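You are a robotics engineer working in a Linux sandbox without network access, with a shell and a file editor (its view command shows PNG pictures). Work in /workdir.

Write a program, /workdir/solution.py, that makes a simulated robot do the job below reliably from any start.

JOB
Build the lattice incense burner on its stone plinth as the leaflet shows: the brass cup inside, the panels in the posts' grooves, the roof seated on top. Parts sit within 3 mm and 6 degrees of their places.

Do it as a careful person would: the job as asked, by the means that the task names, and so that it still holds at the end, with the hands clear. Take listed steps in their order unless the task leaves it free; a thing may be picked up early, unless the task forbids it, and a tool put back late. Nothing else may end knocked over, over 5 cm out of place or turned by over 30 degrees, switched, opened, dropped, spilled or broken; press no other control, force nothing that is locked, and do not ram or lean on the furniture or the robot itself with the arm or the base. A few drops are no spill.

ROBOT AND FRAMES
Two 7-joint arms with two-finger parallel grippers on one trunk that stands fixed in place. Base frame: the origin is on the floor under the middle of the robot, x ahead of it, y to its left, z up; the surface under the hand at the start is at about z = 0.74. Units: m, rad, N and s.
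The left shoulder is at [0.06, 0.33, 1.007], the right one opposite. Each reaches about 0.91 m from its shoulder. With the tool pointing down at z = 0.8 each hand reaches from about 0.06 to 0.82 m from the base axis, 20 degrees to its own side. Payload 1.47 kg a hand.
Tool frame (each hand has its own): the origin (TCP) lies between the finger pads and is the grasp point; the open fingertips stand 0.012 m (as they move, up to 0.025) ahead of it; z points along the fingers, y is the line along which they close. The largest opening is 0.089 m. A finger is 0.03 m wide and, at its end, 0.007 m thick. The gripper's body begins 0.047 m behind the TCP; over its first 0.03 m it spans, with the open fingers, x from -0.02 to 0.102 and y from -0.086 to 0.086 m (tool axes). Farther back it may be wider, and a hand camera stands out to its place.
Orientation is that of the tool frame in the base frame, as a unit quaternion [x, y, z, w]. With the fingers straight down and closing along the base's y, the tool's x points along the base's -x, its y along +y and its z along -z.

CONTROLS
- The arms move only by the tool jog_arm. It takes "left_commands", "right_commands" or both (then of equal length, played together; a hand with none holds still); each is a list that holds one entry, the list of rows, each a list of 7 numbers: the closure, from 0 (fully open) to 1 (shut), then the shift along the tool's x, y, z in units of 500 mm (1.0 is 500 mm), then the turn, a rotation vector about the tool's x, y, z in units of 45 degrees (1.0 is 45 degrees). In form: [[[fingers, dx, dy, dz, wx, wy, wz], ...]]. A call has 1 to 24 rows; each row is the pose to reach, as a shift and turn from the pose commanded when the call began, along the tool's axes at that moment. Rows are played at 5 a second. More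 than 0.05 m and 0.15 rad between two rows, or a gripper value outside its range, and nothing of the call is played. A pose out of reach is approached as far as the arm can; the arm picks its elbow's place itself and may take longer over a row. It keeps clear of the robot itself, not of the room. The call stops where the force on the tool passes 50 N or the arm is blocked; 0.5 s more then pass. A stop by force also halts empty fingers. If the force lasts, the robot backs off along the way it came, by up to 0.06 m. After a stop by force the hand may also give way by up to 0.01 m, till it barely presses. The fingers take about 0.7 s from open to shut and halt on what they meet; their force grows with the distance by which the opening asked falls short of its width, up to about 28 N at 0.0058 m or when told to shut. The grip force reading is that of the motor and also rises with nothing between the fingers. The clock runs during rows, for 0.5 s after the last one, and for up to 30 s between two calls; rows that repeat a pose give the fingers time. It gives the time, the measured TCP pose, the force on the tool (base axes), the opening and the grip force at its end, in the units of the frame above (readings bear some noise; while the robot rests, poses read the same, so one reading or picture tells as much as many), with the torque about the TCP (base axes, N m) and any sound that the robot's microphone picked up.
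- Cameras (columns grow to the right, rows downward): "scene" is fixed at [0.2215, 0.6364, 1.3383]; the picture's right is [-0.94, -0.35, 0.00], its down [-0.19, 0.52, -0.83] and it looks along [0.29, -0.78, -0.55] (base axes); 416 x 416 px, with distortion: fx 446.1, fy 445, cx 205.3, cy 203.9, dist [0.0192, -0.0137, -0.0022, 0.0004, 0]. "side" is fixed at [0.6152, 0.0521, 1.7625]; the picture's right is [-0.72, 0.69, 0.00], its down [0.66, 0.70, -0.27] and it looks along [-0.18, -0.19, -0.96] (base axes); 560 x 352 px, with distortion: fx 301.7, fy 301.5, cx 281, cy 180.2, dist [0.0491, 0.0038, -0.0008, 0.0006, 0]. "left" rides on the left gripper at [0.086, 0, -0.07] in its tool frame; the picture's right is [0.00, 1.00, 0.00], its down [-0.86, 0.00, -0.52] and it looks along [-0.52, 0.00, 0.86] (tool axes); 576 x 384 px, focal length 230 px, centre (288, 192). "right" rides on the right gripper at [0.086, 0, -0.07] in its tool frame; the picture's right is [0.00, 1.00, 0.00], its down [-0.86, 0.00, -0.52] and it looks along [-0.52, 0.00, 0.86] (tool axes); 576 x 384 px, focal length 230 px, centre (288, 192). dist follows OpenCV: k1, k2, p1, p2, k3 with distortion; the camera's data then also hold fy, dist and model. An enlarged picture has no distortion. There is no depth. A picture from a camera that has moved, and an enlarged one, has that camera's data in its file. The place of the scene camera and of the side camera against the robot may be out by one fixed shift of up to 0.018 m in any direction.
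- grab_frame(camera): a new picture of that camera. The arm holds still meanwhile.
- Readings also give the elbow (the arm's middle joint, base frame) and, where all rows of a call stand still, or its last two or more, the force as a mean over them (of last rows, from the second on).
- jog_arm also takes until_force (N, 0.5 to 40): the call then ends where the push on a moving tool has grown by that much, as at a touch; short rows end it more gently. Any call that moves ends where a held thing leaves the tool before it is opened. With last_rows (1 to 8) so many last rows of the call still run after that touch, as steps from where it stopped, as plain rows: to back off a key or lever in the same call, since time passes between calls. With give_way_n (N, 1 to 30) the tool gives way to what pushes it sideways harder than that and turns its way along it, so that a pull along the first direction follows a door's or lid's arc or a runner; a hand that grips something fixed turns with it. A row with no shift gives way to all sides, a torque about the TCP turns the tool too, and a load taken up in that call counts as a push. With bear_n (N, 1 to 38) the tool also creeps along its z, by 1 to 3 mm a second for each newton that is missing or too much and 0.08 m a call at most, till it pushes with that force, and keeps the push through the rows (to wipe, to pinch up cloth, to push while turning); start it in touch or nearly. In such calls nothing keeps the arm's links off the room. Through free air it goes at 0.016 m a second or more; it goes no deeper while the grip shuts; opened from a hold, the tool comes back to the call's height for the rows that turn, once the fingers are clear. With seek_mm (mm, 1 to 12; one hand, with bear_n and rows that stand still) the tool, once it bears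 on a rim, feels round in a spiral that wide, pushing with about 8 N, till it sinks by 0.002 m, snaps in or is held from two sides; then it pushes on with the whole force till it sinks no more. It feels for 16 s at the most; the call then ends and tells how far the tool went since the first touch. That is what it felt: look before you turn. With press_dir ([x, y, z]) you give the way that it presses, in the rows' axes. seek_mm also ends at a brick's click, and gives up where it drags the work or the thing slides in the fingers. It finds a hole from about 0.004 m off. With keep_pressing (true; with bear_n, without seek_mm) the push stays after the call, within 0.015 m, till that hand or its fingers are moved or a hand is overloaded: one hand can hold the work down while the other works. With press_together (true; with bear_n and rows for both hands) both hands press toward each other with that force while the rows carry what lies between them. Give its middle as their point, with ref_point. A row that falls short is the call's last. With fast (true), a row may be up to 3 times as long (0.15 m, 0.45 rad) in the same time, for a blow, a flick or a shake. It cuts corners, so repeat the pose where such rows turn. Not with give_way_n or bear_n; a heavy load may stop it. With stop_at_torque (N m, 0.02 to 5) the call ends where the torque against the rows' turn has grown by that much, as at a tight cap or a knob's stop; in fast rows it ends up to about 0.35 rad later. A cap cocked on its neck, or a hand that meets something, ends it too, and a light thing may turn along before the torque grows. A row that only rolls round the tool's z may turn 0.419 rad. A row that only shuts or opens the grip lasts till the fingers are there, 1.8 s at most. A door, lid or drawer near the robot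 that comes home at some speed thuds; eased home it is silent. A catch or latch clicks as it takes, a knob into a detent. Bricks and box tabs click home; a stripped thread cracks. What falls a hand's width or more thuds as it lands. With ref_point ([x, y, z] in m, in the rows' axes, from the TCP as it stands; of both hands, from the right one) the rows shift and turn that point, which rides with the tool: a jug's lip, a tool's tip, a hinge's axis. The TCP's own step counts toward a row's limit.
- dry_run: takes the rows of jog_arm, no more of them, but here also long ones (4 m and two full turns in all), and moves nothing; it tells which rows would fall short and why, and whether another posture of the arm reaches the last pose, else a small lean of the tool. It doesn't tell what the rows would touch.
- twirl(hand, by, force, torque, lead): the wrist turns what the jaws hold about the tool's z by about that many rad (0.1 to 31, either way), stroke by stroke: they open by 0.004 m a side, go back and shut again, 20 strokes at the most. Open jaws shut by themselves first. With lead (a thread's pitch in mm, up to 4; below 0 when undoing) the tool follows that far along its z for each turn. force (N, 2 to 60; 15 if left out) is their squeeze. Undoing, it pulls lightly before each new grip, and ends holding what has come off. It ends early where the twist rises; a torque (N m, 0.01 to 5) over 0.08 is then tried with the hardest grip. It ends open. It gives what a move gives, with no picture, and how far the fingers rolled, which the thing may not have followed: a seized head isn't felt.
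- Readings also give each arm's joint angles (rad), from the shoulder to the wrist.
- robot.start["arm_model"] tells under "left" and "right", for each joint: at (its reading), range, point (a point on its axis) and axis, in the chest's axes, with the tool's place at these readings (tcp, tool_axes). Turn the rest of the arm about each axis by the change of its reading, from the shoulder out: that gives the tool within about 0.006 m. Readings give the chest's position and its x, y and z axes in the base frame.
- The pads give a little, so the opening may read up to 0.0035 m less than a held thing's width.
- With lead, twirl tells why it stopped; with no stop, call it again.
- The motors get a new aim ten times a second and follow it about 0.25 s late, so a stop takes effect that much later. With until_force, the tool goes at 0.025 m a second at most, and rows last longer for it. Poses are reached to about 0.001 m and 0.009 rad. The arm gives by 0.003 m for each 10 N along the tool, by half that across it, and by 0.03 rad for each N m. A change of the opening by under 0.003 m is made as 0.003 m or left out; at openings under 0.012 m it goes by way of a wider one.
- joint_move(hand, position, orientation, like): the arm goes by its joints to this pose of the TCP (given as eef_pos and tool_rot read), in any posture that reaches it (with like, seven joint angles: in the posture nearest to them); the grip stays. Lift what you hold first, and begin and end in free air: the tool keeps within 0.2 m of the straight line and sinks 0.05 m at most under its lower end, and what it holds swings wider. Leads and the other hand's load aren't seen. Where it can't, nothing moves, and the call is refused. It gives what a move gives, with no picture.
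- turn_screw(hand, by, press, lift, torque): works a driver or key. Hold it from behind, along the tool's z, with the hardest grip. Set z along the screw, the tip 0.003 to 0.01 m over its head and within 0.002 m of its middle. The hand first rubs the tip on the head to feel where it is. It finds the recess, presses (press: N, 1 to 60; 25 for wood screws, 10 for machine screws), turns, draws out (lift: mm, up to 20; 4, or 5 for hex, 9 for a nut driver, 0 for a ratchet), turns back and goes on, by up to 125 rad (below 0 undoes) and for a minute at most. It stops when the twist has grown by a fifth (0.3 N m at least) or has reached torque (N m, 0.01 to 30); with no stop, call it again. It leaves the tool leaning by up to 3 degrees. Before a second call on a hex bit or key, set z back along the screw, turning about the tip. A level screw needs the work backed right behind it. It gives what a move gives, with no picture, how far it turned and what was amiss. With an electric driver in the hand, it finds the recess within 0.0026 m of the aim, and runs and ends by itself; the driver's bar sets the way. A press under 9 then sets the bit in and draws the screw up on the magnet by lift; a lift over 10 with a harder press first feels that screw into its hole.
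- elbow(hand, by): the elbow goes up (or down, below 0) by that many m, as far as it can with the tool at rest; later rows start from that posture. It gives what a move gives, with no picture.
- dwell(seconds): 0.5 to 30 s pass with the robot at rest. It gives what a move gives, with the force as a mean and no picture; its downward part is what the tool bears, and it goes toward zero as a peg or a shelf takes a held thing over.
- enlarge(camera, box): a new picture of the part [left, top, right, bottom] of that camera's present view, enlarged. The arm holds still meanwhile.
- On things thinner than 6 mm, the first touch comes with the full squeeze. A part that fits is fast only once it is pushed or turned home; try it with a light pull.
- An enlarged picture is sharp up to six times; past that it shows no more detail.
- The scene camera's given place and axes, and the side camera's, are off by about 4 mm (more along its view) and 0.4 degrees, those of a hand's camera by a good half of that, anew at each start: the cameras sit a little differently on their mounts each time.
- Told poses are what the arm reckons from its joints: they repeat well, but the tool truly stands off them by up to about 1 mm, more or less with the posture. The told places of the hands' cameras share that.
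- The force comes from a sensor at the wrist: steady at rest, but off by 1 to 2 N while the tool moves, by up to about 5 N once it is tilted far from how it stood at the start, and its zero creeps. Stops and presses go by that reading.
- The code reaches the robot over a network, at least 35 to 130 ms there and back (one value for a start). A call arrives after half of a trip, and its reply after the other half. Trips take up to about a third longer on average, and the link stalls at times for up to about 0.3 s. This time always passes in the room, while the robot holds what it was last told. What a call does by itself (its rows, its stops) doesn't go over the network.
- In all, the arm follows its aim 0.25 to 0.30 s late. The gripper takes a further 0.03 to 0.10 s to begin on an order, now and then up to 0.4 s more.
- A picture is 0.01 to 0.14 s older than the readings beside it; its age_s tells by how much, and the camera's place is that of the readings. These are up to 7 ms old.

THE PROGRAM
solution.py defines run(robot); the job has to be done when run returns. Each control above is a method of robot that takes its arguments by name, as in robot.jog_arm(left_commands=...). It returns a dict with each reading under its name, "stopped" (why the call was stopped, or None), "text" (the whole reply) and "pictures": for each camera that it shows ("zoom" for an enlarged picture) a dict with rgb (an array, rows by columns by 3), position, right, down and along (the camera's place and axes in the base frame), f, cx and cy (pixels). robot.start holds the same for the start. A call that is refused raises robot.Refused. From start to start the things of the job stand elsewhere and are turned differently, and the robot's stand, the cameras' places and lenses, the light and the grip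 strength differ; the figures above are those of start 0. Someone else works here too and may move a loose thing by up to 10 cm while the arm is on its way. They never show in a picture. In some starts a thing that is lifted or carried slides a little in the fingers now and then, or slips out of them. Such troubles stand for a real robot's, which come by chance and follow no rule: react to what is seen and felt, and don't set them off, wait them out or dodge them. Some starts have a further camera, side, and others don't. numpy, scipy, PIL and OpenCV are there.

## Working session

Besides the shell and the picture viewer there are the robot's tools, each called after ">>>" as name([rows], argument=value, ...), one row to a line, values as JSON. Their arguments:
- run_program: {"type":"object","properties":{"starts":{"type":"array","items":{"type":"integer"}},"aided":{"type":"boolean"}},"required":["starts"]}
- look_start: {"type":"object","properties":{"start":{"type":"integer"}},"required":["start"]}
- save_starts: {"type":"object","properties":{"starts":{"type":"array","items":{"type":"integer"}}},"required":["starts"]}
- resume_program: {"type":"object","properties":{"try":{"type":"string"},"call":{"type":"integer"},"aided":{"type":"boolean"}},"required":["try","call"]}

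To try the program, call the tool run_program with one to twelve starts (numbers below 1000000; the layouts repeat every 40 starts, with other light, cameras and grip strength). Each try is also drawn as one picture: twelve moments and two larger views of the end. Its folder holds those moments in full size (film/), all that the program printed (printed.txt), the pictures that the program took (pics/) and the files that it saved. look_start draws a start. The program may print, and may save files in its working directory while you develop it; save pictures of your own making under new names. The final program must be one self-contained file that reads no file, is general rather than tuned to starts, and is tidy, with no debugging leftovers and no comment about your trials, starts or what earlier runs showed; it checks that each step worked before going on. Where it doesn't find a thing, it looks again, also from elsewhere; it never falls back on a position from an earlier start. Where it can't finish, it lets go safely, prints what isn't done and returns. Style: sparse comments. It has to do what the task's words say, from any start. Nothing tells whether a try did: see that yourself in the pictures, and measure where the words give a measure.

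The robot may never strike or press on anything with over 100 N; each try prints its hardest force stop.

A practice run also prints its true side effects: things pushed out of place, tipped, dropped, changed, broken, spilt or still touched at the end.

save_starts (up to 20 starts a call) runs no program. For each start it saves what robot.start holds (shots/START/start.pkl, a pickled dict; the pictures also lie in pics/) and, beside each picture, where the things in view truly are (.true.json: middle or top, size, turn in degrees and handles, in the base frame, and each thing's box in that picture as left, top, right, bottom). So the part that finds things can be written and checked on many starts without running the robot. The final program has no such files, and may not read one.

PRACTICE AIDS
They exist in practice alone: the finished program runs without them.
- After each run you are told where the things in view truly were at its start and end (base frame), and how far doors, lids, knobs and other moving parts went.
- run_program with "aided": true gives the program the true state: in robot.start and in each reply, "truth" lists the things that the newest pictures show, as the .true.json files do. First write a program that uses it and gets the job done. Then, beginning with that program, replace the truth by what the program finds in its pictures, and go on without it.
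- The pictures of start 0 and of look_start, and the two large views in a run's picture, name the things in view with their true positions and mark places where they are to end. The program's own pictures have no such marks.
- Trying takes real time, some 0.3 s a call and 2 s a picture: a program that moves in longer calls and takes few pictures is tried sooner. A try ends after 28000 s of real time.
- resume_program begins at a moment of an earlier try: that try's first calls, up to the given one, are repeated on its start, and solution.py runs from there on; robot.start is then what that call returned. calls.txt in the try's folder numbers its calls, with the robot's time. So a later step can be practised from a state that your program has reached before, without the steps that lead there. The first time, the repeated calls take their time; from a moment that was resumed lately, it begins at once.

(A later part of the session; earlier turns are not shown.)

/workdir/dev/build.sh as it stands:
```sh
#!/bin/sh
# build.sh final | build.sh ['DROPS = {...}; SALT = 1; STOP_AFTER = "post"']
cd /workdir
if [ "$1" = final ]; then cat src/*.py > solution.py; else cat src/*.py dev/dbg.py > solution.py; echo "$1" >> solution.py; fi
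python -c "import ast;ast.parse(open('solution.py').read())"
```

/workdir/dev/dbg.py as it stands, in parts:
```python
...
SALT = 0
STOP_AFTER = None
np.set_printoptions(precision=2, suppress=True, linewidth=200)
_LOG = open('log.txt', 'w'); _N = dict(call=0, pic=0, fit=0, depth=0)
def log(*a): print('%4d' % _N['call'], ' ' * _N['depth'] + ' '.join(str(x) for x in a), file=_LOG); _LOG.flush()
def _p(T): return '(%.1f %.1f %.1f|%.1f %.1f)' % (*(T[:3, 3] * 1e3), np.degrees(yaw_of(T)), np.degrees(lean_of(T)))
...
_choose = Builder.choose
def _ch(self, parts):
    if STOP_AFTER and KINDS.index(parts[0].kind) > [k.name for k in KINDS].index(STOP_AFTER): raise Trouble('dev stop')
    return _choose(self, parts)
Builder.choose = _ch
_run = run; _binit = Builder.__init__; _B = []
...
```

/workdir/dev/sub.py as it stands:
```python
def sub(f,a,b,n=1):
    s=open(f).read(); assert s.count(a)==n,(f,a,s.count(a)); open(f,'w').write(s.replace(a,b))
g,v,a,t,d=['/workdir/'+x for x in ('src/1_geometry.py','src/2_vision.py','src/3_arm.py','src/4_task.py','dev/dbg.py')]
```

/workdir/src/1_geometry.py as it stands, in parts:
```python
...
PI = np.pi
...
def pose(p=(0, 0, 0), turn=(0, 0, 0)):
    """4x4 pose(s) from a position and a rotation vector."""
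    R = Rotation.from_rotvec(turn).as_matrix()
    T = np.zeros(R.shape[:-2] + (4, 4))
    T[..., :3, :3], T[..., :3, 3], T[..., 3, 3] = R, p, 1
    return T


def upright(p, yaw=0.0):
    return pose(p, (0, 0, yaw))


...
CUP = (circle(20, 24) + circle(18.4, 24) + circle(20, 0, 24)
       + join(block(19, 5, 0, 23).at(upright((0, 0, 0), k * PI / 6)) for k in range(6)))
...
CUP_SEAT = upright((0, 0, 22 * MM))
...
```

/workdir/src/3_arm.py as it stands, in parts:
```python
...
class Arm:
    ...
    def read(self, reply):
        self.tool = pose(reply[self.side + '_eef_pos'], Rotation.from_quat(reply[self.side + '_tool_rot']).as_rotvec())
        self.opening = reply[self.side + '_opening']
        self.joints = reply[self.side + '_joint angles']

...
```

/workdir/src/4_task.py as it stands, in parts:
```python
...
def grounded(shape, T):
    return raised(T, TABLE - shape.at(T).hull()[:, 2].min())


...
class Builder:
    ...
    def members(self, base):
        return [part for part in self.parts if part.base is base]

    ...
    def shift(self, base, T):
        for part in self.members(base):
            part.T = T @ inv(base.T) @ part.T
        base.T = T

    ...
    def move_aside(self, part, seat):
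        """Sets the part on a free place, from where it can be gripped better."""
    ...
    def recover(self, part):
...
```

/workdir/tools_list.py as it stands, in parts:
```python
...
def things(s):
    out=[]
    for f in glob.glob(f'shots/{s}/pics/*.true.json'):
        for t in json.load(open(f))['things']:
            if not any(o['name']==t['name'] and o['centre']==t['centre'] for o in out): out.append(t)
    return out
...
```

View /tmp/m.png

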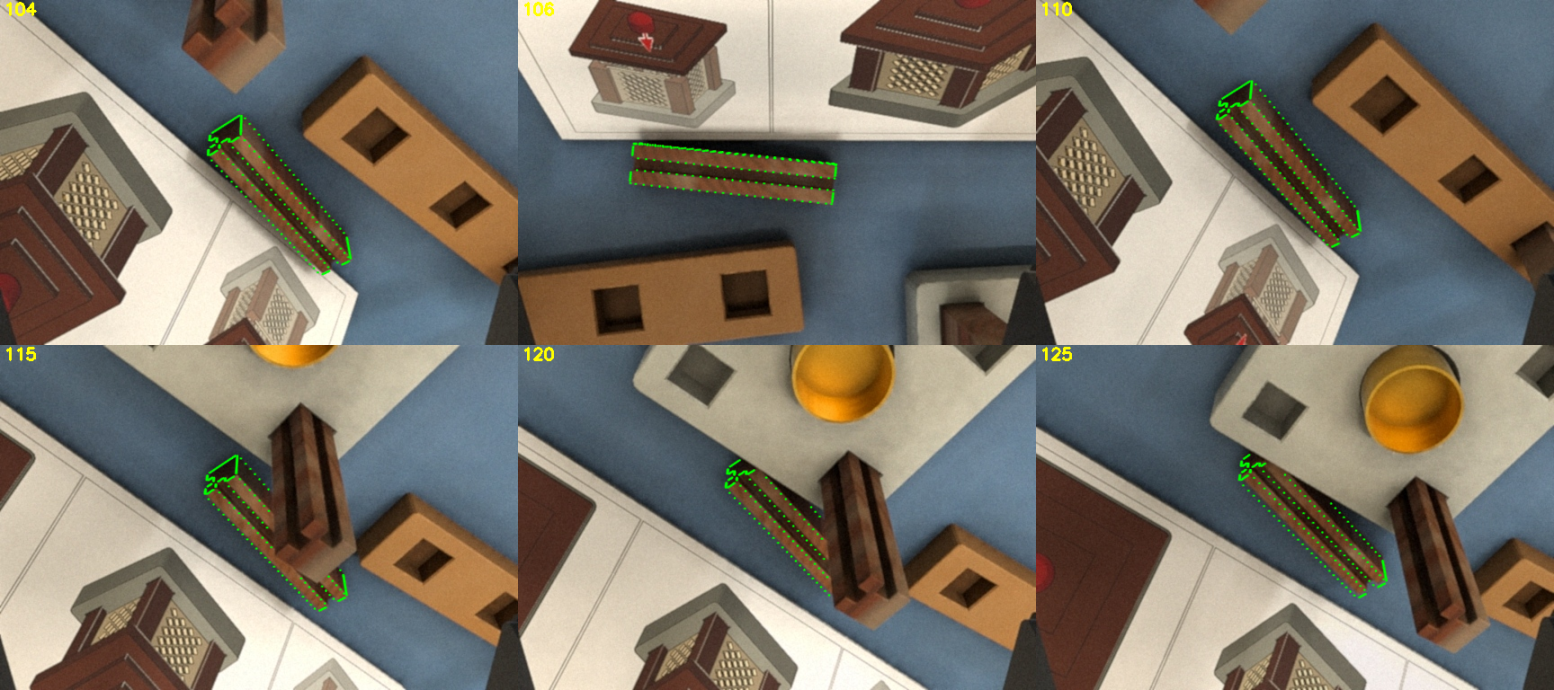

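```bash
cd /workdir; awk '$1>=470 && $1<=552' runs/028_start48/log.txt | grep -vE "best_of|follow" | cut -c1-200 | tail -62; awk '$1>=537 && $1<=544' runs/028_start57/log.txt | cut -c1-220
```

```text
 510 > install [ 0.1  0.2  0.3  1.8 -0.1  0.6  0.1] [-0.7 -0.1  0.1  1.9  0.2  1.1 -0.8]
 511  > take left post (705.9 362.0 759.1|-5.8 0.0) tilt 0.10 slope 0.00 twist -1.72 stretch 0.582 cost 0.0 -> (646.6 67.2 749.5|-0.0 0.0) tilt 0.10
 514   fit locate POST pic [146] q 0.89 (705.9 362.7 759.1|-4.8 0.0) d [-0.01 -0.36 -0.06 -0.28 -0.1  17.08]
 514   fit locate POST pic [146] q 0.76 (705.8 362.7 759.1|85.2 0.0) d [-0.05 -0.36 -0.05 -0.33 -0.1  17.69]
 514   fit locate POST pic [146] q 0.48 (705.8 362.7 759.1|175.5 0.0) d [-0.11 -0.34 -0.03 -0.1  -0.32 21.7 ]
 514   fit locate POST pic [146] q 0.58 (705.9 362.7 759.1|-94.8 0.0) d [-0.02 -0.36 -0.04 -0.1  -0.11 17.32]
 514   LOCATE post truth minus believed [0.13 1.33 0.94] yaw -5 tilt 0 (705.9 362.7 759.1|-4.8 0.0)
 516   move left {'until_force': 6} to (705.9 362.9 852.5|-94.8 174.3) err [-0.18 -0.26 -0.29] 2 mrad open 41.6  
 517   fit locate POST pic [147] q 0.89 (706.0 362.9 759.1|-4.9 0.0) d [ 0.13  0.3   0.01 -0.25  0.15 -1.52]
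 517   LOCATE post truth minus believed [0.01 1.04 0.93] yaw -5 tilt 0 (706.0 362.9 759.1|-4.9 0.0)
 520  > put (646.6 67.2 749.5|-0.0 0.0) twist -1.15 stretch 0.565
 523   > sight [ 0.1  0.7  0.5  1.4 -0.2  1.1 -1.1] [-0.7 -0.1  0.1  1.9  0.2  1.1 -0.8]
 524    TRUTH post truth minus believed [ 0.5  -0.07  1.33] yaw 0 tilt 0 (647.5 67.0 794.7|-0.1 0.0)
 525    TRUTH post truth minus believed [ 0.85 -0.23  1.36] yaw 0 tilt 0 (647.1 67.2 794.6|-0.1 0.1)
 525    fit fit_burner ? pic [148, 149] q 0.76 (688.8 109.2 739.6|0.1 0.0) d [ 0.16  0.05  0.12 -0.    0.    3.03]
 529    fit fit_burner ? pic [150] q 0.73 (691.5 109.8 740.5|-0.0 0.0) d [-0.36 -0.96  0.88  0.   -0.   -3.05]
 529    fit measure_held POST pic [148, 151] q 0.43 (647.4 67.0 794.9|-0.2 0.2) d [ 0.21 -0.16  0.28  4.7  -0.49 -0.8 ]
 529    fit measure_held POST pic [148, 151] q 0.43 (647.5 67.1 794.9|-0.2 0.3) d [-0.06 -0.04 -0.04  1.44  1.08 -0.82]
 530   move left {} to (647.1 67.0 866.9|-89.8 174.2) err [1.42 0.14 3.12] 11 mrad open 20.0  
 530   > sight [ 0.1  0.7  0.4  1.4 -0.2  1.  -1. ] [-0.3 -0.   0.5  2.1  0.6  0.9  1.8]
 531    TRUTH post truth minus believed [ 0.29 -0.06  0.25] yaw 0 tilt 1 (649.1 66.8 776.8|0.4 0.6)
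 532    TRUTH post truth minus believed [0.53 0.01 0.7 ] yaw 0 tilt 1 (648.8 66.7 776.3|0.3 0.5)
 532    fit fit_burner ? pic [152, 153] q 0.76 (688.7 109.0 739.6|0.1 0.0) d [-0.13 -0.24  0.01  0.    0.   -0.37]
 534    fit fit_burner ? pic [154] q 0.75 (691.3 109.5 740.7|-0.1 0.0) d [-0.36  0.46 -0.44  0.   -0.   -3.27]
 534    fit measure_held POST pic [152, 155] q 0.39 (648.9 67.8 774.9|0.3 0.7) d [-1.49  0.07 -1.45  0.35 -4.04 -0.14]
 534    fit measure_held POST pic [152, 155] q 0.42 (648.7 23.6 768.7|0.4 21.0) d [ -1.15  -0.36  -1.07  -1.2  -57.73  -1.04]
 536   move left {'until_force': 6} to (646.4 65.3 854.8|-89.9 174.5) err [0.96 0.78 0.71] 5 mrad open 20.0  
 537   move left {'until_force': 8} to (646.4 65.3 848.6|-89.9 174.5) err [ 0.56  1.18 -1.9 ] 6 mrad open 20.0  
 538   move left {'until_force': 7} to (646.4 65.3 843.2|-89.9 174.5) err [ 0.56  0.98 -0.62] 6 mrad open 20.0  
 538   > sight [ 0.1  0.7  0.4  1.4 -0.2  1.  -1. ] [-0.3 -0.   0.5  2.1  0.6  0.9  1.8]
 539    TRUTH post truth minus believed [ 1.   -1.25  2.08] yaw 0 tilt 1 (647.1 68.6 747.9|-0.1 0.4)
 540    TRUTH post truth minus believed [ 1.   -1.26  2.24] yaw 0 tilt 1 (647.0 68.6 747.8|-0.1 0.4)
 540    fit fit_burner ? pic [156, 157] q 0.83 (688.9 108.8 740.0|0.1 0.0) d [ 0.22 -0.18  0.34 -0.    0.    0.27]
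 542    fit fit_burner ? pic [158] q 0.81 (691.6 109.9 740.4|-0.0 0.0) d [-0.35 -0.4   0.45  0.   -0.   -2.88]
 542    fit measure_held POST pic [156, 159] q 0.70 (646.8 67.2 748.7|-0.2 0.1) d [ 0.81 -0.07  0.94 -1.47 -5.46 -1.67]
 542    fit measure_held POST pic [156, 159] q 0.71 (646.8 67.1 748.7|-0.2 0.1) d [ 0.04  0.    0.02 -0.35 -0.59 -1.27]
 542  > release [ 0.1  0.7  0.4  1.4 -0.2  1.  -1. ] [-0.3 -0.   0.5  2.1  0.6  0.9  1.8]
 544   move left {} to (646.4 65.3 898.2|-89.9 174.5) err [-1.64 -0.22 -3.72] 13 mrad open 41.9  
 544  > inspect [ 0.1  0.7  0.4  1.4 -0.2  1.1 -1. ] [-0.3 -0.   0.5  2.1  0.6  0.9  1.8]
 547   fit inspect PLINTH pic [160] q 0.91 (688.9 109.4 739.6|0.1 0.0) d [ 0.03  0.57 -0.43 -0.   -0.   -1.34]
 548   fit fit_burner ? pic [161] q 0.81 (691.5 109.8 740.5|-0.1 0.0) d [-0.43 -1.09  0.91 -0.    0.   -2.62]
 548   fit check_seat CUP pic [160, 161] q 0.85 (688.9 109.4 761.4|0.1 0.4) d [-0.   -0.   -0.15  6.13  0.18 -0.  ]
 548   SEAT cup True fault 0.06 truth minus believed [1.06 0.67 1.09] yaw 122 tilt 0
 548   fit check_seat POST pic [160, 161] q 0.73 (731.0 67.2 748.9|90.3 0.1) d [-0.27  0.03 -0.67  0.02 -0.87  3.66]
 548   SEAT post True fault 0.25 truth minus believed [1.04 0.87 1.11] yaw 90 tilt 0
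 548   fit check_seat POST pic [160, 161] q 0.77 (646.9 67.2 749.0|-0.2 0.3) d [-0.07 -0.12 -0.53  0.93 -4.96 -5.35]
 548   fit check_seat POST pic [160, 161] q 0.77 (646.7 67.0 749.0|-0.2 0.2) d [ 0.03 -0.09 -0.53 -1.7  -3.09 -4.39]
 548   SEAT post True fault 0.21 truth minus believed [1.34 0.81 0.97] yaw 0 tilt 0
 548   fit check_seat POST pic [160, 161] q 0.84 (731.1 151.3 749.2|179.4 0.1) d [ -0.21   0.14  -0.4   -1.35   0.97 -11.53]
 548   SEAT post True fault 0.16 truth minus believed [0.94 0.76 0.85] yaw 180 tilt 0
 548 > install [ 0.1  0.2  0.2  1.9 -0.1  0.5  0.1] [-0.3 -0.   0.5  2.1  0.6  0.9  1.8]
 549  > take left post (706.2 335.4 745.2|-97.8 0.1) tilt 0.10 slope 0.00 twist -0.14 stretch 0.550 cost 0.0 -> (646.9 151.4 749.6|-89.9 0.0) tilt 0.10
 552   fit locate POST pic [162] q 0.07 (712.3 335.3 745.2|-95.8 0.1) d [ 0.14 -0.06 -0.   -0.27  0.18 -5.62]
 552   fit locate POST pic [162] q 0.07 (712.3 335.3 745.2|-5.8 0.1) d [ 0.13  0.02 -0.   -0.44  0.28 -5.55]
 552   fit locate POST pic [162] q 0.23 (712.3 335.2 745.2|84.1 0.1) d [ 0.15 -0.11 -0.   -0.38  0.17 -8.23]
 552   fit locate POST pic [162] q 0.23 (712.3 335.2 745.2|174.1 0.1) d [ 0.14 -0.13 -0.   -0.2   0.18 -7.14]
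 552   LOCATE post truth minus believed [  3.79  33.53 -46.21] yaw -96 tilt 0 (706.2 335.4 745.2|-97.8 0.1)
 552   ! TROUBLE the post is not where it was
 552  ! TROUBLE the post is not where it was
 552 > let_go [-0.1  0.6  0.1  1.5 -0.   1.  -0.1] [-0.3 -0.   0.5  2.1  0.6  0.9  1.8]
 552 > seek [-0.1  0.6  0.1  1.5 -0.   1.  -0.1] [-0.3 -0.   0.5  2.1  0.6  0.9  1.8]
 552  > park [-0.1  0.6  0.1  1.5 -0.   1.  -0.1] [-0.3 -0.   0.5  2.1  0.6  0.9  1.8]
 537  > take right panel (603.1 -157.9 755.8|105.2 89.0) tilt 0.01 slope 0.02 twist -1.61 stretch 0.457 cost 4.0 -> (448.7 -314.1 742.5|150.0 90.0) tilt -0.37
 540   fit locate PANEL pic [172] q 0.98 (603.2 -159.1 755.6|105.0 89.1) d [ 0.03 -0.13 -0.29  1.52 -0.65 -2.21]
 540   LOCATE panel truth minus believed [-0.01  0.66 -0.22] yaw -75 tilt 89 (603.2 -159.1 755.6|105.0 89.1)
 542   move right {'until_force': 6} to (565.7 -178.5 777.6|-75.3 179.0) err [ 0.01  0.31 -0.01] 2 mrad open 88.8  
 543   fit locate PANEL pic [173] q 0.26 (597.0 -168.9 755.6|101.5 89.1) d [-0.82 -1.1   0.    0.11 -0.1  17.92]
 543   LOCATE panel truth minus believed [-0.01  0.66 -0.22] yaw -75 tilt 89 (603.2 -159.1 755.6|105.0 89.1)
 543   ! TROUBLE the panel is not where it was
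 543  ! TROUBLE the panel is not where it was
 543 > let_go [-0.6 -0.1 -0.1  1.9  0.2  1.1 -0.7] [-1.9 -0.9  2.   1.9  1.   1.   1. ]
 543 > seek [-0.6 -0.1 -0.1  1.9  0.2  1.1 -0.7] [-1.9 -0.9  2.   1.9  1.   1.   1. ]
 543  > park [-0.6 -0.1 -0.1  1.9  0.2  1.1 -0.7] [-1.9 -0.9  2.   1.9  1.   1.   1. ]
```

```bash
cd /workdir; python - <<'EOF'
exec(open('/workdir/dev/sub.py').read())
sub(d,'''    return _choose(self, parts)
''','''    if FLIP and parts[0].kind is cup and not _N.get('flipped'):
        _N['flipped'] = True; part = parts[0]; T0 = part.T; rests = cup.rests
        cup.rests = [[grounded(CUP, pose(turn=(PI, 0, 0)) @ pose(-cup.middle))], rests[1]]
        self.seatings = lambda p, s: iter([1] if p.T[2, 2] < -0.9 else [])
        for _ in range(6):
            if part.T[2, 2] < -0.9: break
            try: self.move_aside(part, CUP_SEAT)
            except Trouble: self.recover(part)
        log('INJECTED FLIP', _p(part.T)); cup.rests = rests; del self.seatings
        part.T = T0; part.tried = []
    n = len(self.members(self.plinth))
    for k, when in list(FAKE.items()):
        if n >= when:
            del FAKE[k]; base = self.things[k]; a = _N['rng'].uniform(0, 7); r = _N['rng'].uniform(.02, .1)
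            self.shift(base, pose((r * np.cos(a), r * np.sin(a), 0)) @ base.T @ upright((0, 0, 0), _N['rng'].uniform(-.4, .4)))
            log('INJECTED MOVE', base.name, '%.0f mm' % (r * 1e3), _p(base.T))
    return _choose(self, parts)
''')
sub(d,"STOP_AFTER = None\n","STOP_AFTER = None\nFLIP = False\nFAKE = {}      # index of a base -> after how many seated parts its belief is shifted\n")
EOF
dev/build.sh 'FLIP=True; STOP_AFTER="cup"'; cat dev/ev.py
```

```text
# recovery story of runs
import sys,glob,re
for d in sorted(sum((glob.glob(f'/workdir/runs/{a}*') for a in sys.argv[1:]),[])):
    print('==',d.split('/')[-1]); last=''; odd=False
    for l in open(d+'/log.txt'):
        l=re.sub(r'\s+',' ',l).strip()
        if 'TROUBLE' in l:
            t=l.split('TROUBLE ')[1]
            if t!=last and t!='injected': print(l[:170])
            last=t; odd=True; continue
        last=''
        if re.search(r'INJECTED|POSE|WAY|PRINT|Traceback|Error|SEAT \w+ False',l) or (odd and '> take' in l) or '> drag' in l: print(l.replace('truth minus believed','t-b')[:170])
        if '> inspect' in l: odd=False
```

>>> run_program(starts=[1,6,12], aided=true)

```text
start 1: the program ran to its end; ended at 670 s after 406 calls; force stops 0; side effects: none; picture: runs/029_start1/film.png
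truly, at the start (base frame, m): brass ash cup middle [0.666, -0.136, 0.752], turned -87.0 degrees; grooved post middle [0.683, 0.421, 0.797], turned -81.0 degrees; grooved post middle [0.693, 0.357, 0.797], turned 9.0 degrees; grooved post middle [0.704, 0.293, 0.797], turned -81.0 degrees; grooved post middle [0.714, 0.229, 0.797], turned -171.0 degrees; lattice panel middle [0.566, -0.01, 0.787], turned -24.0 degrees; lattice panel middle [0.548, -0.05, 0.787], turned -24.0 degrees; lattice panel middle [0.53, -0.09, 0.787], turned -24.0 degrees; lattice panel middle [0.512, -0.13, 0.787], turned -24.0 degrees; stepped roof middle [0.533, 0.371, 0.769], turned -28.0 degrees; panel holder middle [0.539, -0.07, 0.753], turned -114.0 degrees; black thumb nut middle [0.51, 0.71, 0.752], turned -90.0 degrees; brass collar middle [0.51, 0.8, 0.744], turned -90.0 degrees; swivel cover middle [0.6, 0.73, 0.746], turned -87.0 degrees
truly, at the end (base frame, m): brass ash cup middle [0.64, 0.11, 0.774], turned 166.0 degrees; grooved post middle [0.683, 0.421, 0.797], turned -81.0 degrees; grooved post middle [0.693, 0.357, 0.797], turned 9.0 degrees; grooved post middle [0.704, 0.293, 0.797], turned -81.0 degrees; grooved post middle [0.714, 0.229, 0.797], turned -171.0 degrees; lattice panel middle [0.566, -0.01, 0.787], turned -24.0 degrees; lattice panel middle [0.548, -0.05, 0.787], turned -24.0 degrees; lattice panel middle [0.53, -0.09, 0.787], turned -24.0 degrees; lattice panel middle [0.512, -0.13, 0.787], turned -24.0 degrees; stepped roof middle [0.533, 0.371, 0.769], turned -28.0 degrees; black thumb nut middle [0.51, 0.71, 0.752], turned -90.0 degrees; carousel disc middle [0.627, -0.69, 0.765], turned -70.0 degrees; swivel cover middle [0.6, 0.73, 0.746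], turned -87.0 degrees; dark tier middle [0.7, 0.73, 0.751], turned -93.0 degrees

start 6: the program ran to its end; ended at 584 s after 335 calls; force stops 0; side effects: none; picture: runs/029_start6/film.png
truly, at the start (base frame, m): brass ash cup middle [0.375, 0.028, 0.752], turned -135.0 degrees; grooved post middle [0.594, 0.312, 0.797], turned -81.0 degrees; grooved post middle [0.604, 0.248, 0.797], turned 9.0 degrees; grooved post middle [0.614, 0.184, 0.797], turned -81.0 degrees; grooved post middle [0.624, 0.119, 0.797], turned -171.0 degrees; lattice panel middle [0.442, -0.161, 0.787], turned -21.0 degrees; lattice panel middle [0.426, -0.203, 0.787], turned -21.0 degrees; lattice panel middle [0.411, -0.244, 0.787], turned -21.0 degrees; lattice panel middle [0.395, -0.285, 0.787], turned -21.0 degrees; stepped roof middle [0.437, 0.199, 0.769], turned 85.0 degrees; brass collar middle [0.41, 0.65, 0.744], turned -90.0 degrees; panel holder middle [0.418, -0.223, 0.753], turned -111.0 degrees; swivel cover middle [0.5, 0.58, 0.746], turned -87.0 degrees; black thumb nut middle [0.41, 0.56, 0.752], turned -90.0 degrees; bottom tier middle [0.55, 0.78, 0.793], turned -90.0 degrees; dark tier middle [0.6, 0.58, 0.751], turned -93.0 degrees
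truly, at the end (base frame, m): brass ash cup middle [0.541, -0.04, 0.774], turned -116.0 degrees; grooved post middle [0.594, 0.312, 0.797], turned -81.0 degrees; grooved post middle [0.604, 0.248, 0.797], turned 9.0 degrees; grooved post middle [0.614, 0.184, 0.797], turned -81.0 degrees; grooved post middle [0.624, 0.119, 0.797], turned -171.0 degrees; lattice panel middle [0.442, -0.161, 0.787], turned -21.0 degrees; lattice panel middle [0.426, -0.203, 0.787], turned -21.0 degrees; lattice panel middle [0.411, -0.244, 0.787], turned -21.0 degrees; lattice panel middle [0.395, -0.285, 0.787], turned -21.0 degrees; stepped roof middle [0.437, 0.199, 0.769], turned 85.0 degrees; swivel cover middle [0.5, 0.58, 0.746], turned -87.0 degrees; black thumb nut middle [0.41, 0.56, 0.752], turned -90.0 degrees; brass collar middle [0.41, 0.65, 0.744], turned -90.0 degrees; dark tier middle [0.6, 0.58, 0.751], turned -93.0 degrees; bottom tier middle [0.55, 0.78, 0.793], turned -90.0 degrees; carousel disc middle [0.527, -0.84, 0.765], turned -70.0 degrees

start 12: the program ran to its end; ended at 495 s after 286 calls; force stops 0; side effects: none; picture: runs/029_start12/film.png
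truly, at the start (base frame, m): brass ash cup middle [0.594, 0.205, 0.752], turned 2.0 degrees; grooved post middle [0.726, 0.425, 0.797], turned -93.0 degrees; grooved post middle [0.723, 0.36, 0.797], turned -3.0 degrees; grooved post middle [0.72, 0.295, 0.797], turned -93.0 degrees; grooved post middle [0.716, 0.23, 0.797], turned 177.0 degrees; lattice panel middle [0.631, -0.059, 0.787], turned -22.0 degrees; lattice panel middle [0.615, -0.1, 0.787], turned -22.0 degrees; lattice panel middle [0.599, -0.14, 0.787], turned -22.0 degrees; lattice panel middle [0.582, -0.181, 0.787], turned -22.0 degrees; stepped roof middle [0.59, 0.369, 0.769], turned 85.0 degrees; panel holder middle [0.607, -0.12, 0.753], turned -112.0 degrees; post holder middle [0.721, 0.327, 0.75], turned -93.0 degrees; stone plinth middle [0.64, 0.06, 0.754], turned -90.0 degrees; black thumb nut middle [0.51, 0.66, 0.752], turned -90.0 degrees
truly, at the end (base frame, m): brass ash cup middle [0.641, 0.06, 0.774], turned 78.0 degrees; grooved post middle [0.726, 0.425, 0.797], turned -93.0 degrees; grooved post middle [0.723, 0.36, 0.797], turned -3.0 degrees; grooved post middle [0.72, 0.295, 0.797], turned -93.0 degrees; grooved post middle [0.716, 0.23, 0.797], turned 177.0 degrees; lattice panel middle [0.631, -0.059, 0.787], turned -22.0 degrees; lattice panel middle [0.615, -0.1, 0.787], turned -22.0 degrees; lattice panel middle [0.599, -0.14, 0.787], turned -22.0 degrees; lattice panel middle [0.582, -0.181, 0.787], turned -22.0 degrees; stepped roof middle [0.59, 0.369, 0.769], turned 85.0 degrees; swivel cover middle [0.6, 0.68, 0.746], turned -87.0 degrees; carousel disc middle [0.627, -0.74, 0.765], turned -70.0 degrees; dark tier middle [0.7, 0.68, 0.751], turned -93.0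 degrees
```

```bash
cd /workdir; python dev/ev.py 029 | cut -c1-190; grep -h "SEAT\|> take" runs/029*/log.txt | cut -c1-170
```

```text
== 029_start1
73 ! TROUBLE the right arm stopped in row 5 (right hand): the held thing left the tool; the commanded pose is now the measured one
109 POSE cup [30, 31, 32, 33, 34] (677.0 -151.7 739.6|46.1 1.2) q 0.88 filled 0.83 t-b [0.12 0.47 0.93] yaw -95 tilt 0 3s
114 > take right cup (676.9 -151.5 740.0|-62.7 0.0) tilt -0.60 slope -0.00 twist -1.36 stretch 0.613 cost 0.5 -> (483.9 140.6 759.0|15.0 90.0) tilt 0.97
147 POSE cup [38, 39, 40, 41, 42] (485.5 141.7 759.6|150.1 89.9) q 0.84 filled 0.84 t-b [ 0.21 -0.78 0.4 ] yaw -30 tilt 90 4s
148 > take left cup (485.5 141.7 759.0|60.1 90.0) tilt -0.63 slope 0.00 twist 1.45 stretch 0.431 cost 0.5 -> (618.2 250.7 763.0|-150.0 180.0) tilt 0.94
184 POSE cup [45, 46, 47, 48, 49] (618.1 250.6 762.0|40.0 179.6) q 0.87 filled 0.77 t-b [ 0.77 -0.6 1.49] yaw -114 tilt 180 3s
184 INJECTED FLIP (618.2 250.6 763.0|-19.8 180.0)
186 > take right cup (665.8 -135.5 740.0|-0.0 0.0) tilt 0.10 slope 0.00 twist 0.21 stretch 0.537 cost 0.0 -> (639.5 110.5 761.8|-0.0 0.0) tilt 0.10
189 ! TROUBLE the cup is not where it was
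225 POSE cup [57, 58, 59, 60, 61] (618.6 250.6 738.7|-134.8 1.0) q 0.84 filled 0.73 t-b [ 0.55 -0.61 1.78] yaw -114 tilt 180 3s
228 > take left cup (618.4 250.6 763.0|2.0 180.0) tilt 0.94 slope 0.00 twist 0.18 stretch 0.341 cost 0.5 -> (489.7 210.7 759.0|135.0 90.0) tilt -0.63
259 POSE cup [65, 66, 67, 68, 69] (474.6 211.2 758.8|91.0 89.8) q 0.80 filled 0.81 t-b [ 0.86 -0.11 1.11] yaw -90 tilt 90 3s
270 > take right cup (474.6 211.2 759.0|0.4 90.0) tilt 0.97 slope 0.00 twist -0.95 stretch 0.506 cost 0.5 -> (478.2 20.7 740.0|120.0 0.0) tilt -0.60
281 ! TROUBLE the right arm stopped in row 9 (right hand): the held thing left the tool; the commanded pose is now the measured one
318 POSE cup [78, 79, 80, 81, 82] (428.3 237.6 759.3|-79.4 89.5) q 0.76 filled 0.84 t-b [ 1.36 -0.62 0.61] yaw 100 tilt 90 4s
329 > take right cup (451.0 241.7 759.0|-169.8 90.0) tilt 0.97 slope 0.00 twist -0.83 stretch 0.495 cost 0.5 -> (478.2 40.7 740.0|90.0 0.0) tilt -0.60
362 POSE cup [86, 87, 88, 89, 90] (477.9 42.4 739.2|-157.5 0.3) q 0.91 filled 0.94 t-b [ 0.15 -0.38 1.27] yaw -158 tilt 0 3s
363 > take left cup (477.8 42.4 740.0|-24.6 0.0) tilt 0.10 slope 0.00 twist 0.70 stretch 0.413 cost 0.0 -> (639.2 110.4 761.6|-60.1 0.0) tilt 0.10
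400 PRINT Not finished: dev stop. Not in place: roof, post, post, post, post, panel, panel, panel, panel.
== 029_start12
91 POSE cup [24, 25, 26, 27, 28] (539.2 259.6 759.4|60.7 90.1) q 0.75 filled 0.83 t-b [-0.28 -0.04 0.59] yaw 61 tilt 90 3s
124 POSE cup [31, 32, 33, 34, 35] (554.2 170.6 738.8|-150.3 1.7) q 0.80 filled 0.92 t-b [0.07 0.24 1.75] yaw 153 tilt 180 3s
124 INJECTED FLIP (553.9 170.8 763.0|-32.6 180.0)
128 ! TROUBLE the cup is not where it was
164 POSE cup [43, 44, 45, 46, 47] (553.8 171.4 762.2|39.9 178.2) q 0.83 filled 0.94 t-b [ 0.09 -0.07 1.26] yaw 153 tilt 180 3s
167 > take left cup (553.9 171.1 763.0|-74.7 180.0) tilt 0.94 slope -0.00 twist -1.02 stretch 0.376 cost 0.5 -> (546.6 280.9 759.0|-105.0 90.0) tilt -0.63
203 POSE cup [51, 52, 53, 54, 55] (569.2 294.8 759.4|-149.5 89.4) q 0.69 filled 0.86 t-b [-0.06 0.1 0.49] yaw 31 tilt 90 3s
208 > take left cup (569.2 294.8 759.0|120.9 90.0) tilt -0.57 slope -0.00 twist -0.92 stretch 0.548 cost 0.5 -> (612.4 200.9 740.0|-150.0 0.0) tilt 1.00
244 POSE cup [58, 59, 60, 61, 62] (614.4 201.0 739.0|-60.7 1.0) q 0.87 filled 0.92 t-b [-0.16 0. 1.52] yaw 87 tilt 0 3s
245 > take left cup (614.2 201.0 740.0|9.4 0.0) tilt 0.10 slope -0.00 twist -0.13 stretch 0.469 cost 0.0 -> (640.0 59.8 761.8|0.2 0.0) tilt 0.10
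280 PRINT Not finished: dev stop. Not in place: roof, post, post, post, post, panel, panel, panel, panel.
== 029_start6
93 POSE cup [24, 25, 26, 27, 28] (558.6 -302.6 760.1|-0.3 90.1) q 0.82 filled 0.89 t-b [ 0.35 0.08 -0.11] yaw 180 tilt 90 3s
132 POSE cup [31, 32, 33, 34, 35] (444.4 78.0 762.1|114.6 178.5) q 0.84 filled 0.92 t-b [-0.64 0.25 1.4 ] yaw -145 tilt 180 3s
132 INJECTED FLIP (444.6 77.7 763.0|-48.4 180.0)
137 ! TROUBLE the cup is not where it was
174 POSE cup [43, 44, 45, 46, 47] (444.6 78.2 762.1|-36.6 178.5) q 0.82 filled 0.92 t-b [-0.63 0.11 1.38] yaw -145 tilt 180 3s
178 > take right cup (444.6 77.9 763.0|-88.0 180.0) tilt 0.94 slope 0.00 twist -0.80 stretch 0.379 cost 0.5 -> (380.6 -12.3 759.0|-30.0 90.0) tilt -0.63
184 ! TROUBLE the cup is not where it was
219 POSE cup [57, 58, 59, 60, 61] (420.6 -8.4 762.6|93.8 179.4) q 0.89 filled 0.93 t-b [0.28 0.34 0.93] yaw -148 tilt 180 3s
222 > take right cup (420.7 -8.3 763.0|6.5 180.0) tilt -0.54 slope 0.00 twist 0.94 stretch 0.503 cost 0.5 -> (443.3 77.8 759.0|-90.0 90.0) tilt 1.03
254 POSE cup [65, 66, 67, 68, 69] (443.7 83.0 760.1|88.0 90.1) q 0.71 filled 0.82 t-b [-0.21 0.2 -0.09] yaw 90 tilt 90 3s
259 > take left cup (443.7 83.0 759.0|-0.8 90.0) tilt -0.57 slope 0.00 twist 0.53 stretch 0.534 cost 0.5 -> (434.8 307.8 740.0|90.0 0.0) tilt 1.00
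291 POSE cup [72, 73, 74, 75, 76] (436.3 306.8 738.9|-145.7 1.4) q 0.86 filled 0.81 t-b [-1.07 0.99 1.58] yaw -41 tilt 0 3s
292 > take left cup (436.1 307.0 740.0|-43.9 0.0) tilt 0.10 slope 0.00 twist 0.86 stretch 0.285 cost 0.0 -> (540.2 -39.8 762.2|-120.0 0.0) tilt 0.10
329 PRINT Not finished: dev stop. Not in place: roof, post, post, post, post, panel, panel, panel, panel.
  63  > take right cup (665.8 -135.5 740.0|-0.0 0.0) tilt -0.60 slope -0.00 twist -1.87 stretch 0.532 cost 0.5 -> (483.9 140.6 759.0|150.0 90.0) tilt 0.97
 114  > take right cup (676.9 -151.5 740.0|-62.7 0.0) tilt -0.60 slope -0.00 twist -1.36 stretch 0.613 cost 0.5 -> (483.9 140.6 759.0|15.0 90.0) tilt 0.97
 148  > take left cup (485.5 141.7 759.0|60.1 90.0) tilt -0.63 slope 0.00 twist 1.45 stretch 0.431 cost 0.5 -> (618.2 250.7 763.0|-150.0 180.0) tilt 0.94
 186  > take right cup (665.8 -135.5 740.0|-0.0 0.0) tilt 0.10 slope 0.00 twist 0.21 stretch 0.537 cost 0.0 -> (639.5 110.5 761.8|-0.0 0.0) tilt 0.10
 228  > take left cup (618.4 250.6 763.0|2.0 180.0) tilt 0.94 slope 0.00 twist 0.18 stretch 0.341 cost 0.5 -> (489.7 210.7 759.0|135.0 90.0) tilt -0.63
 270  > take right cup (474.6 211.2 759.0|0.4 90.0) tilt 0.97 slope 0.00 twist -0.95 stretch 0.506 cost 0.5 -> (478.2 20.7 740.0|120.0 0.0) tilt -0.60
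 329  > take right cup (451.0 241.7 759.0|-169.8 90.0) tilt 0.97 slope 0.00 twist -0.83 stretch 0.495 cost 0.5 -> (478.2 40.7 740.0|90.0 0.0) tilt -0.60
 363  > take left cup (477.8 42.4 740.0|-24.6 0.0) tilt 0.10 slope 0.00 twist 0.70 stretch 0.413 cost 0.0 -> (639.2 110.4 761.6|-60.1 0.0) tilt 0.10
 400   SEAT cup True fault 0.12 truth minus believed [ 0.42 -0.57  0.97] yaw 166 tilt 0
  60  > take left cup (594.5 205.3 740.0|-0.0 0.0) tilt 1.00 slope 0.00 twist 0.24 stretch 0.327 cost 0.5 -> (542.4 266.7 759.0|-75.0 90.0) tilt -0.57
  92  > take left cup (539.2 259.6 759.0|-29.2 90.0) tilt 1.03 slope -0.00 twist -0.37 stretch 0.273 cost 0.5 -> (552.4 170.9 763.0|0.0 180.0) tilt -0.54
 125  > take left cup (594.5 205.3 740.0|-0.0 0.0) tilt 0.10 slope 0.00 twist -0.29 stretch 0.450 cost 0.0 -> (640.1 60.0 761.8|0.1 0.0) tilt 0.10
 167  > take left cup (553.9 171.1 763.0|-74.7 180.0) tilt 0.94 slope -0.00 twist -1.02 stretch 0.376 cost 0.5 -> (546.6 280.9 759.0|-105.0 90.0) tilt -0.63
 208  > take left cup (569.2 294.8 759.0|120.9 90.0) tilt -0.57 slope -0.00 twist -0.92 stretch 0.548 cost 0.5 -> (612.4 200.9 740.0|-150.0 0.0) tilt 1.00
 245  > take left cup (614.2 201.0 740.0|9.4 0.0) tilt 0.10 slope -0.00 twist -0.13 stretch 0.469 cost 0.0 -> (640.0 59.8 761.8|0.2 0.0) tilt 0.10
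 280   SEAT cup True fault 0.38 truth minus believed [0.01 0.47 0.85] yaw 78 tilt 0
  60  > take left cup (377.3 27.6 740.0|0.0 0.0) tilt -0.60 slope -0.00 twist -0.79 stretch 0.485 cost 0.5 -> (554.8 -303.7 759.0|-0.0 90.0) tilt 0.97
  98  > take right cup (558.6 -302.6 759.0|89.7 90.0) tilt -0.63 slope 0.00 twist -1.62 stretch 0.438 cost 0.5 -> (444.8 77.8 763.0|180.0 180.0) tilt 0.94
 134  > take right cup (377.3 27.6 740.0|0.0 0.0) tilt 0.10 slope 0.00 twist 0.20 stretch 0.378 cost 0.0 -> (540.5 -40.5 762.2|-29.9 0.0) tilt 0.10
 178  > take right cup (444.6 77.9 763.0|-88.0 180.0) tilt 0.94 slope 0.00 twist -0.80 stretch 0.379 cost 0.5 -> (380.6 -12.3 759.0|-30.0 90.0) tilt -0.63
 222  > take right cup (420.7 -8.3 763.0|6.5 180.0) tilt -0.54 slope 0.00 twist 0.94 stretch 0.503 cost 0.5 -> (443.3 77.8 759.0|-90.0 90.0) tilt 1.03
 259  > take left cup (443.7 83.0 759.0|-0.8 90.0) tilt -0.57 slope 0.00 twist 0.53 stretch 0.534 cost 0.5 -> (434.8 307.8 740.0|90.0 0.0) tilt 1.00
 292  > take left cup (436.1 307.0 740.0|-43.9 0.0) tilt 0.10 slope 0.00 twist 0.86 stretch 0.285 cost 0.0 -> (540.2 -39.8 762.2|-120.0 0.0) tilt 0.10
 329   SEAT cup True fault 0.30 truth minus believed [0.01 0.8  0.38] yaw -116 tilt 0
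```

```bash
cd /workdir; dev/build.sh 'FAKE={0:0, 1:2, 2:6}'
```

```text
(no output)
```

>>> run_program(starts=[10,13,21], aided=true)

```text
start 10: the program ran to its end; ended at 913 s after 643 calls; force stops 0; side effects: none; picture: runs/030_start10/film.png
truly, at the start (base frame, m): brass ash cup middle [0.431, -0.097, 0.752], turned 28.0 degrees; grooved post middle [0.595, 0.299, 0.797], turned -88.0 degrees; grooved post middle [0.598, 0.234, 0.797], turned 2.0 degrees; grooved post middle [0.6, 0.169, 0.797], turned -88.0 degrees; grooved post middle [0.602, 0.104, 0.797], turned -178.0 degrees; lattice panel middle [0.591, -0.233, 0.787], turned 8.0 degrees; lattice panel middle [0.597, -0.277, 0.787], turned 8.0 degrees; lattice panel middle [0.604, -0.32, 0.787], turned 8.0 degrees; lattice panel middle [0.61, -0.364, 0.787], turned 8.0 degrees; stepped roof middle [0.433, 0.223, 0.769], turned -50.0 degrees; black thumb nut middle [0.41, 0.56, 0.752], turned -90.0 degrees; brass collar middle [0.41, 0.65, 0.744], turned -90.0 degrees; swivel cover middle [0.5, 0.58, 0.746], turned -87.0 degrees; dark tier middle [0.6, 0.58, 0.751], turned -93.0 degrees; panel holder middle [0.601, -0.299, 0.753], turned -82.0 degrees; bottom tier middle [0.55, 0.78, 0.793], turned -90.0 degrees
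truly, at the end (base frame, m): brass ash cup middle [0.54, -0.04, 0.774], turned 56.0 degrees; grooved post middle [0.582, 0.002, 0.801], turned -180.0 degrees; grooved post middle [0.498, -0.082, 0.801], turned 0.0 degrees; grooved post middle [0.498, 0.002, 0.801], turned -90.0 degrees; grooved post middle [0.582, -0.082, 0.801], turned 90.0 degrees; lattice panel middle [0.54, -0.082, 0.809], turned 0.0 degrees; lattice panel middle [0.498, -0.04, 0.809], turned 90.0 degrees; lattice panel middle [0.582, -0.04, 0.809], turned 90.0 degrees; lattice panel middle [0.54, 0.002, 0.809], turned 0.0 degrees; stepped roof middle [0.54, -0.04, 0.874], turned -90.0 degrees; swivel cover middle [0.5, 0.58, 0.746], turned -87.0 degrees; black thumb nut middle [0.41, 0.56, 0.752], turned -90.0 degrees; brass collar middle [0.41, 0.65, 0.744], turned -90.0 degrees; dark tier middle [0.6, 0.58, 0.751], turned -93.0 degrees; bottom tier middle [0.55, 0.78, 0.793], turned -90.0 degrees; carousel disc middle [0.527, -0.84, 0.765], turned -70.0 degrees

start 13: the program ran to its end; ended at 839 s after 585 calls; force stops 0; side effects: none; picture: runs/030_start13/film.png
truly, at the start (base frame, m): brass ash cup middle [0.539, 0.167, 0.752], turned -22.0 degrees; grooved post middle [0.738, 0.503, 0.797], turned -86.0 degrees; grooved post middle [0.742, 0.438, 0.797], turned 4.0 degrees; grooved post middle [0.747, 0.373, 0.797], turned -86.0 degrees; grooved post middle [0.751, 0.308, 0.797], turned -176.0 degrees; lattice panel middle [0.643, 0.042, 0.787], turned -19.0 degrees; lattice panel middle [0.629, 0.001, 0.787], turned -19.0 degrees; lattice panel middle [0.615, -0.041, 0.787], turned -19.0 degrees; lattice panel middle [0.601, -0.083, 0.787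], turned -19.0 degrees; stepped roof middle [0.599, 0.41, 0.769], turned -157.0 degrees; black thumb nut middle [0.56, 0.76, 0.752], turned -90.0 degrees; carousel disc middle [0.677, -0.64, 0.765], turned -70.0 degrees
truly, at the end (base frame, m): brass ash cup middle [0.691, 0.16, 0.774], turned -2.0 degrees; grooved post middle [0.648, 0.202, 0.801], turned -90.0 degrees; grooved post middle [0.648, 0.118, 0.801], turned 1.0 degrees; grooved post middle [0.732, 0.202, 0.801], turned -180.0 degrees; grooved post middle [0.732, 0.118, 0.801], turned 90.0 degrees; lattice panel middle [0.69, 0.201, 0.809], turned 0.0 degrees; lattice panel middle [0.732, 0.16, 0.809], turned -90.0 degrees; lattice panel middle [0.648, 0.16, 0.809], turned -90.0 degrees; lattice panel middle [0.69, 0.118, 0.809], turned 0.0 degrees; stepped roof middle [0.69, 0.16, 0.875], turned 180.0 degrees; black thumb nut middle [0.56, 0.76, 0.752], turned -90.0 degrees; carousel disc middle [0.677, -0.64, 0.765], turned -70.0 degrees; swivel cover middle [0.65, 0.78, 0.746], turned -87.0 degrees; brass collar middle [0.56, 0.85, 0.744], turned -90.0 degrees

start 21: the program ran to its end; ended at 834 s after 590 calls; force stops 0; side effects: none; picture: runs/030_start21/film.png
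truly, at the start (base frame, m): brass ash cup middle [0.561, -0.226, 0.752], turned 175.0 degrees; grooved post middle [0.702, 0.33, 0.797], turned -82.0 degrees; grooved post middle [0.711, 0.266, 0.797], turned 8.0 degrees; grooved post middle [0.72, 0.201, 0.797], turned -82.0 degrees; grooved post middle [0.729, 0.137, 0.797], turned -172.0 degrees; lattice panel middle [0.701, -0.125, 0.787], turned -1.0 degrees; lattice panel middle [0.7, -0.169, 0.787], turned -1.0 degrees; lattice panel middle [0.699, -0.213, 0.787], turned -1.0 degrees; lattice panel middle [0.699, -0.257, 0.787], turned -1.0 degrees; stepped roof middle [0.574, 0.257, 0.769], turned -29.0 degrees; black thumb nut middle [0.51, 0.61, 0.752], turned -90.0 degrees; brass collar middle [0.51, 0.7, 0.744], turned -90.0 degrees; swivel cover middle [0.6, 0.63, 0.746], turned -87.0 degrees; panel holder middle [0.7, -0.191, 0.753], turned -91.0 degrees; dark tier middle [0.7, 0.63, 0.751], turned -93.0 degrees; bottom tier middle [0.65, 0.83, 0.793], turned -90.0 degrees
truly, at the end (base frame, m): brass ash cup middle [0.64, 0.011, 0.774], turned -166.0 degrees; grooved post middle [0.598, 0.052, 0.801], turned -90.0 degrees; grooved post middle [0.682, -0.031, 0.801], turned 90.0 degrees; grooved post middle [0.598, -0.032, 0.801], turned 0.0 degrees; grooved post middle [0.682, 0.053, 0.801], turned -180.0 degrees; lattice panel middle [0.64, -0.032, 0.809], turned 0.0 degrees; lattice panel middle [0.598, 0.011, 0.809], turned 90.0 degrees; lattice panel middle [0.641, 0.053, 0.809], turned 0.0 degrees; lattice panel middle [0.682, 0.011, 0.809], turned 89.0 degrees; stepped roof middle [0.641, 0.01, 0.875], turned -90.0 degrees; black thumb nut middle [0.51, 0.61, 0.752], turned -90.0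 degrees; brass collar middle [0.51, 0.7, 0.744], turned -90.0 degrees; swivel cover middle [0.6, 0.63, 0.746], turned -87.0 degrees; dark tier middle [0.7, 0.63, 0.751], turned -93.0 degrees; carousel disc middle [0.627, -0.79, 0.765], turned -70.0 degrees; bottom tier middle [0.65, 0.83, 0.793], turned -90.0 degrees
```

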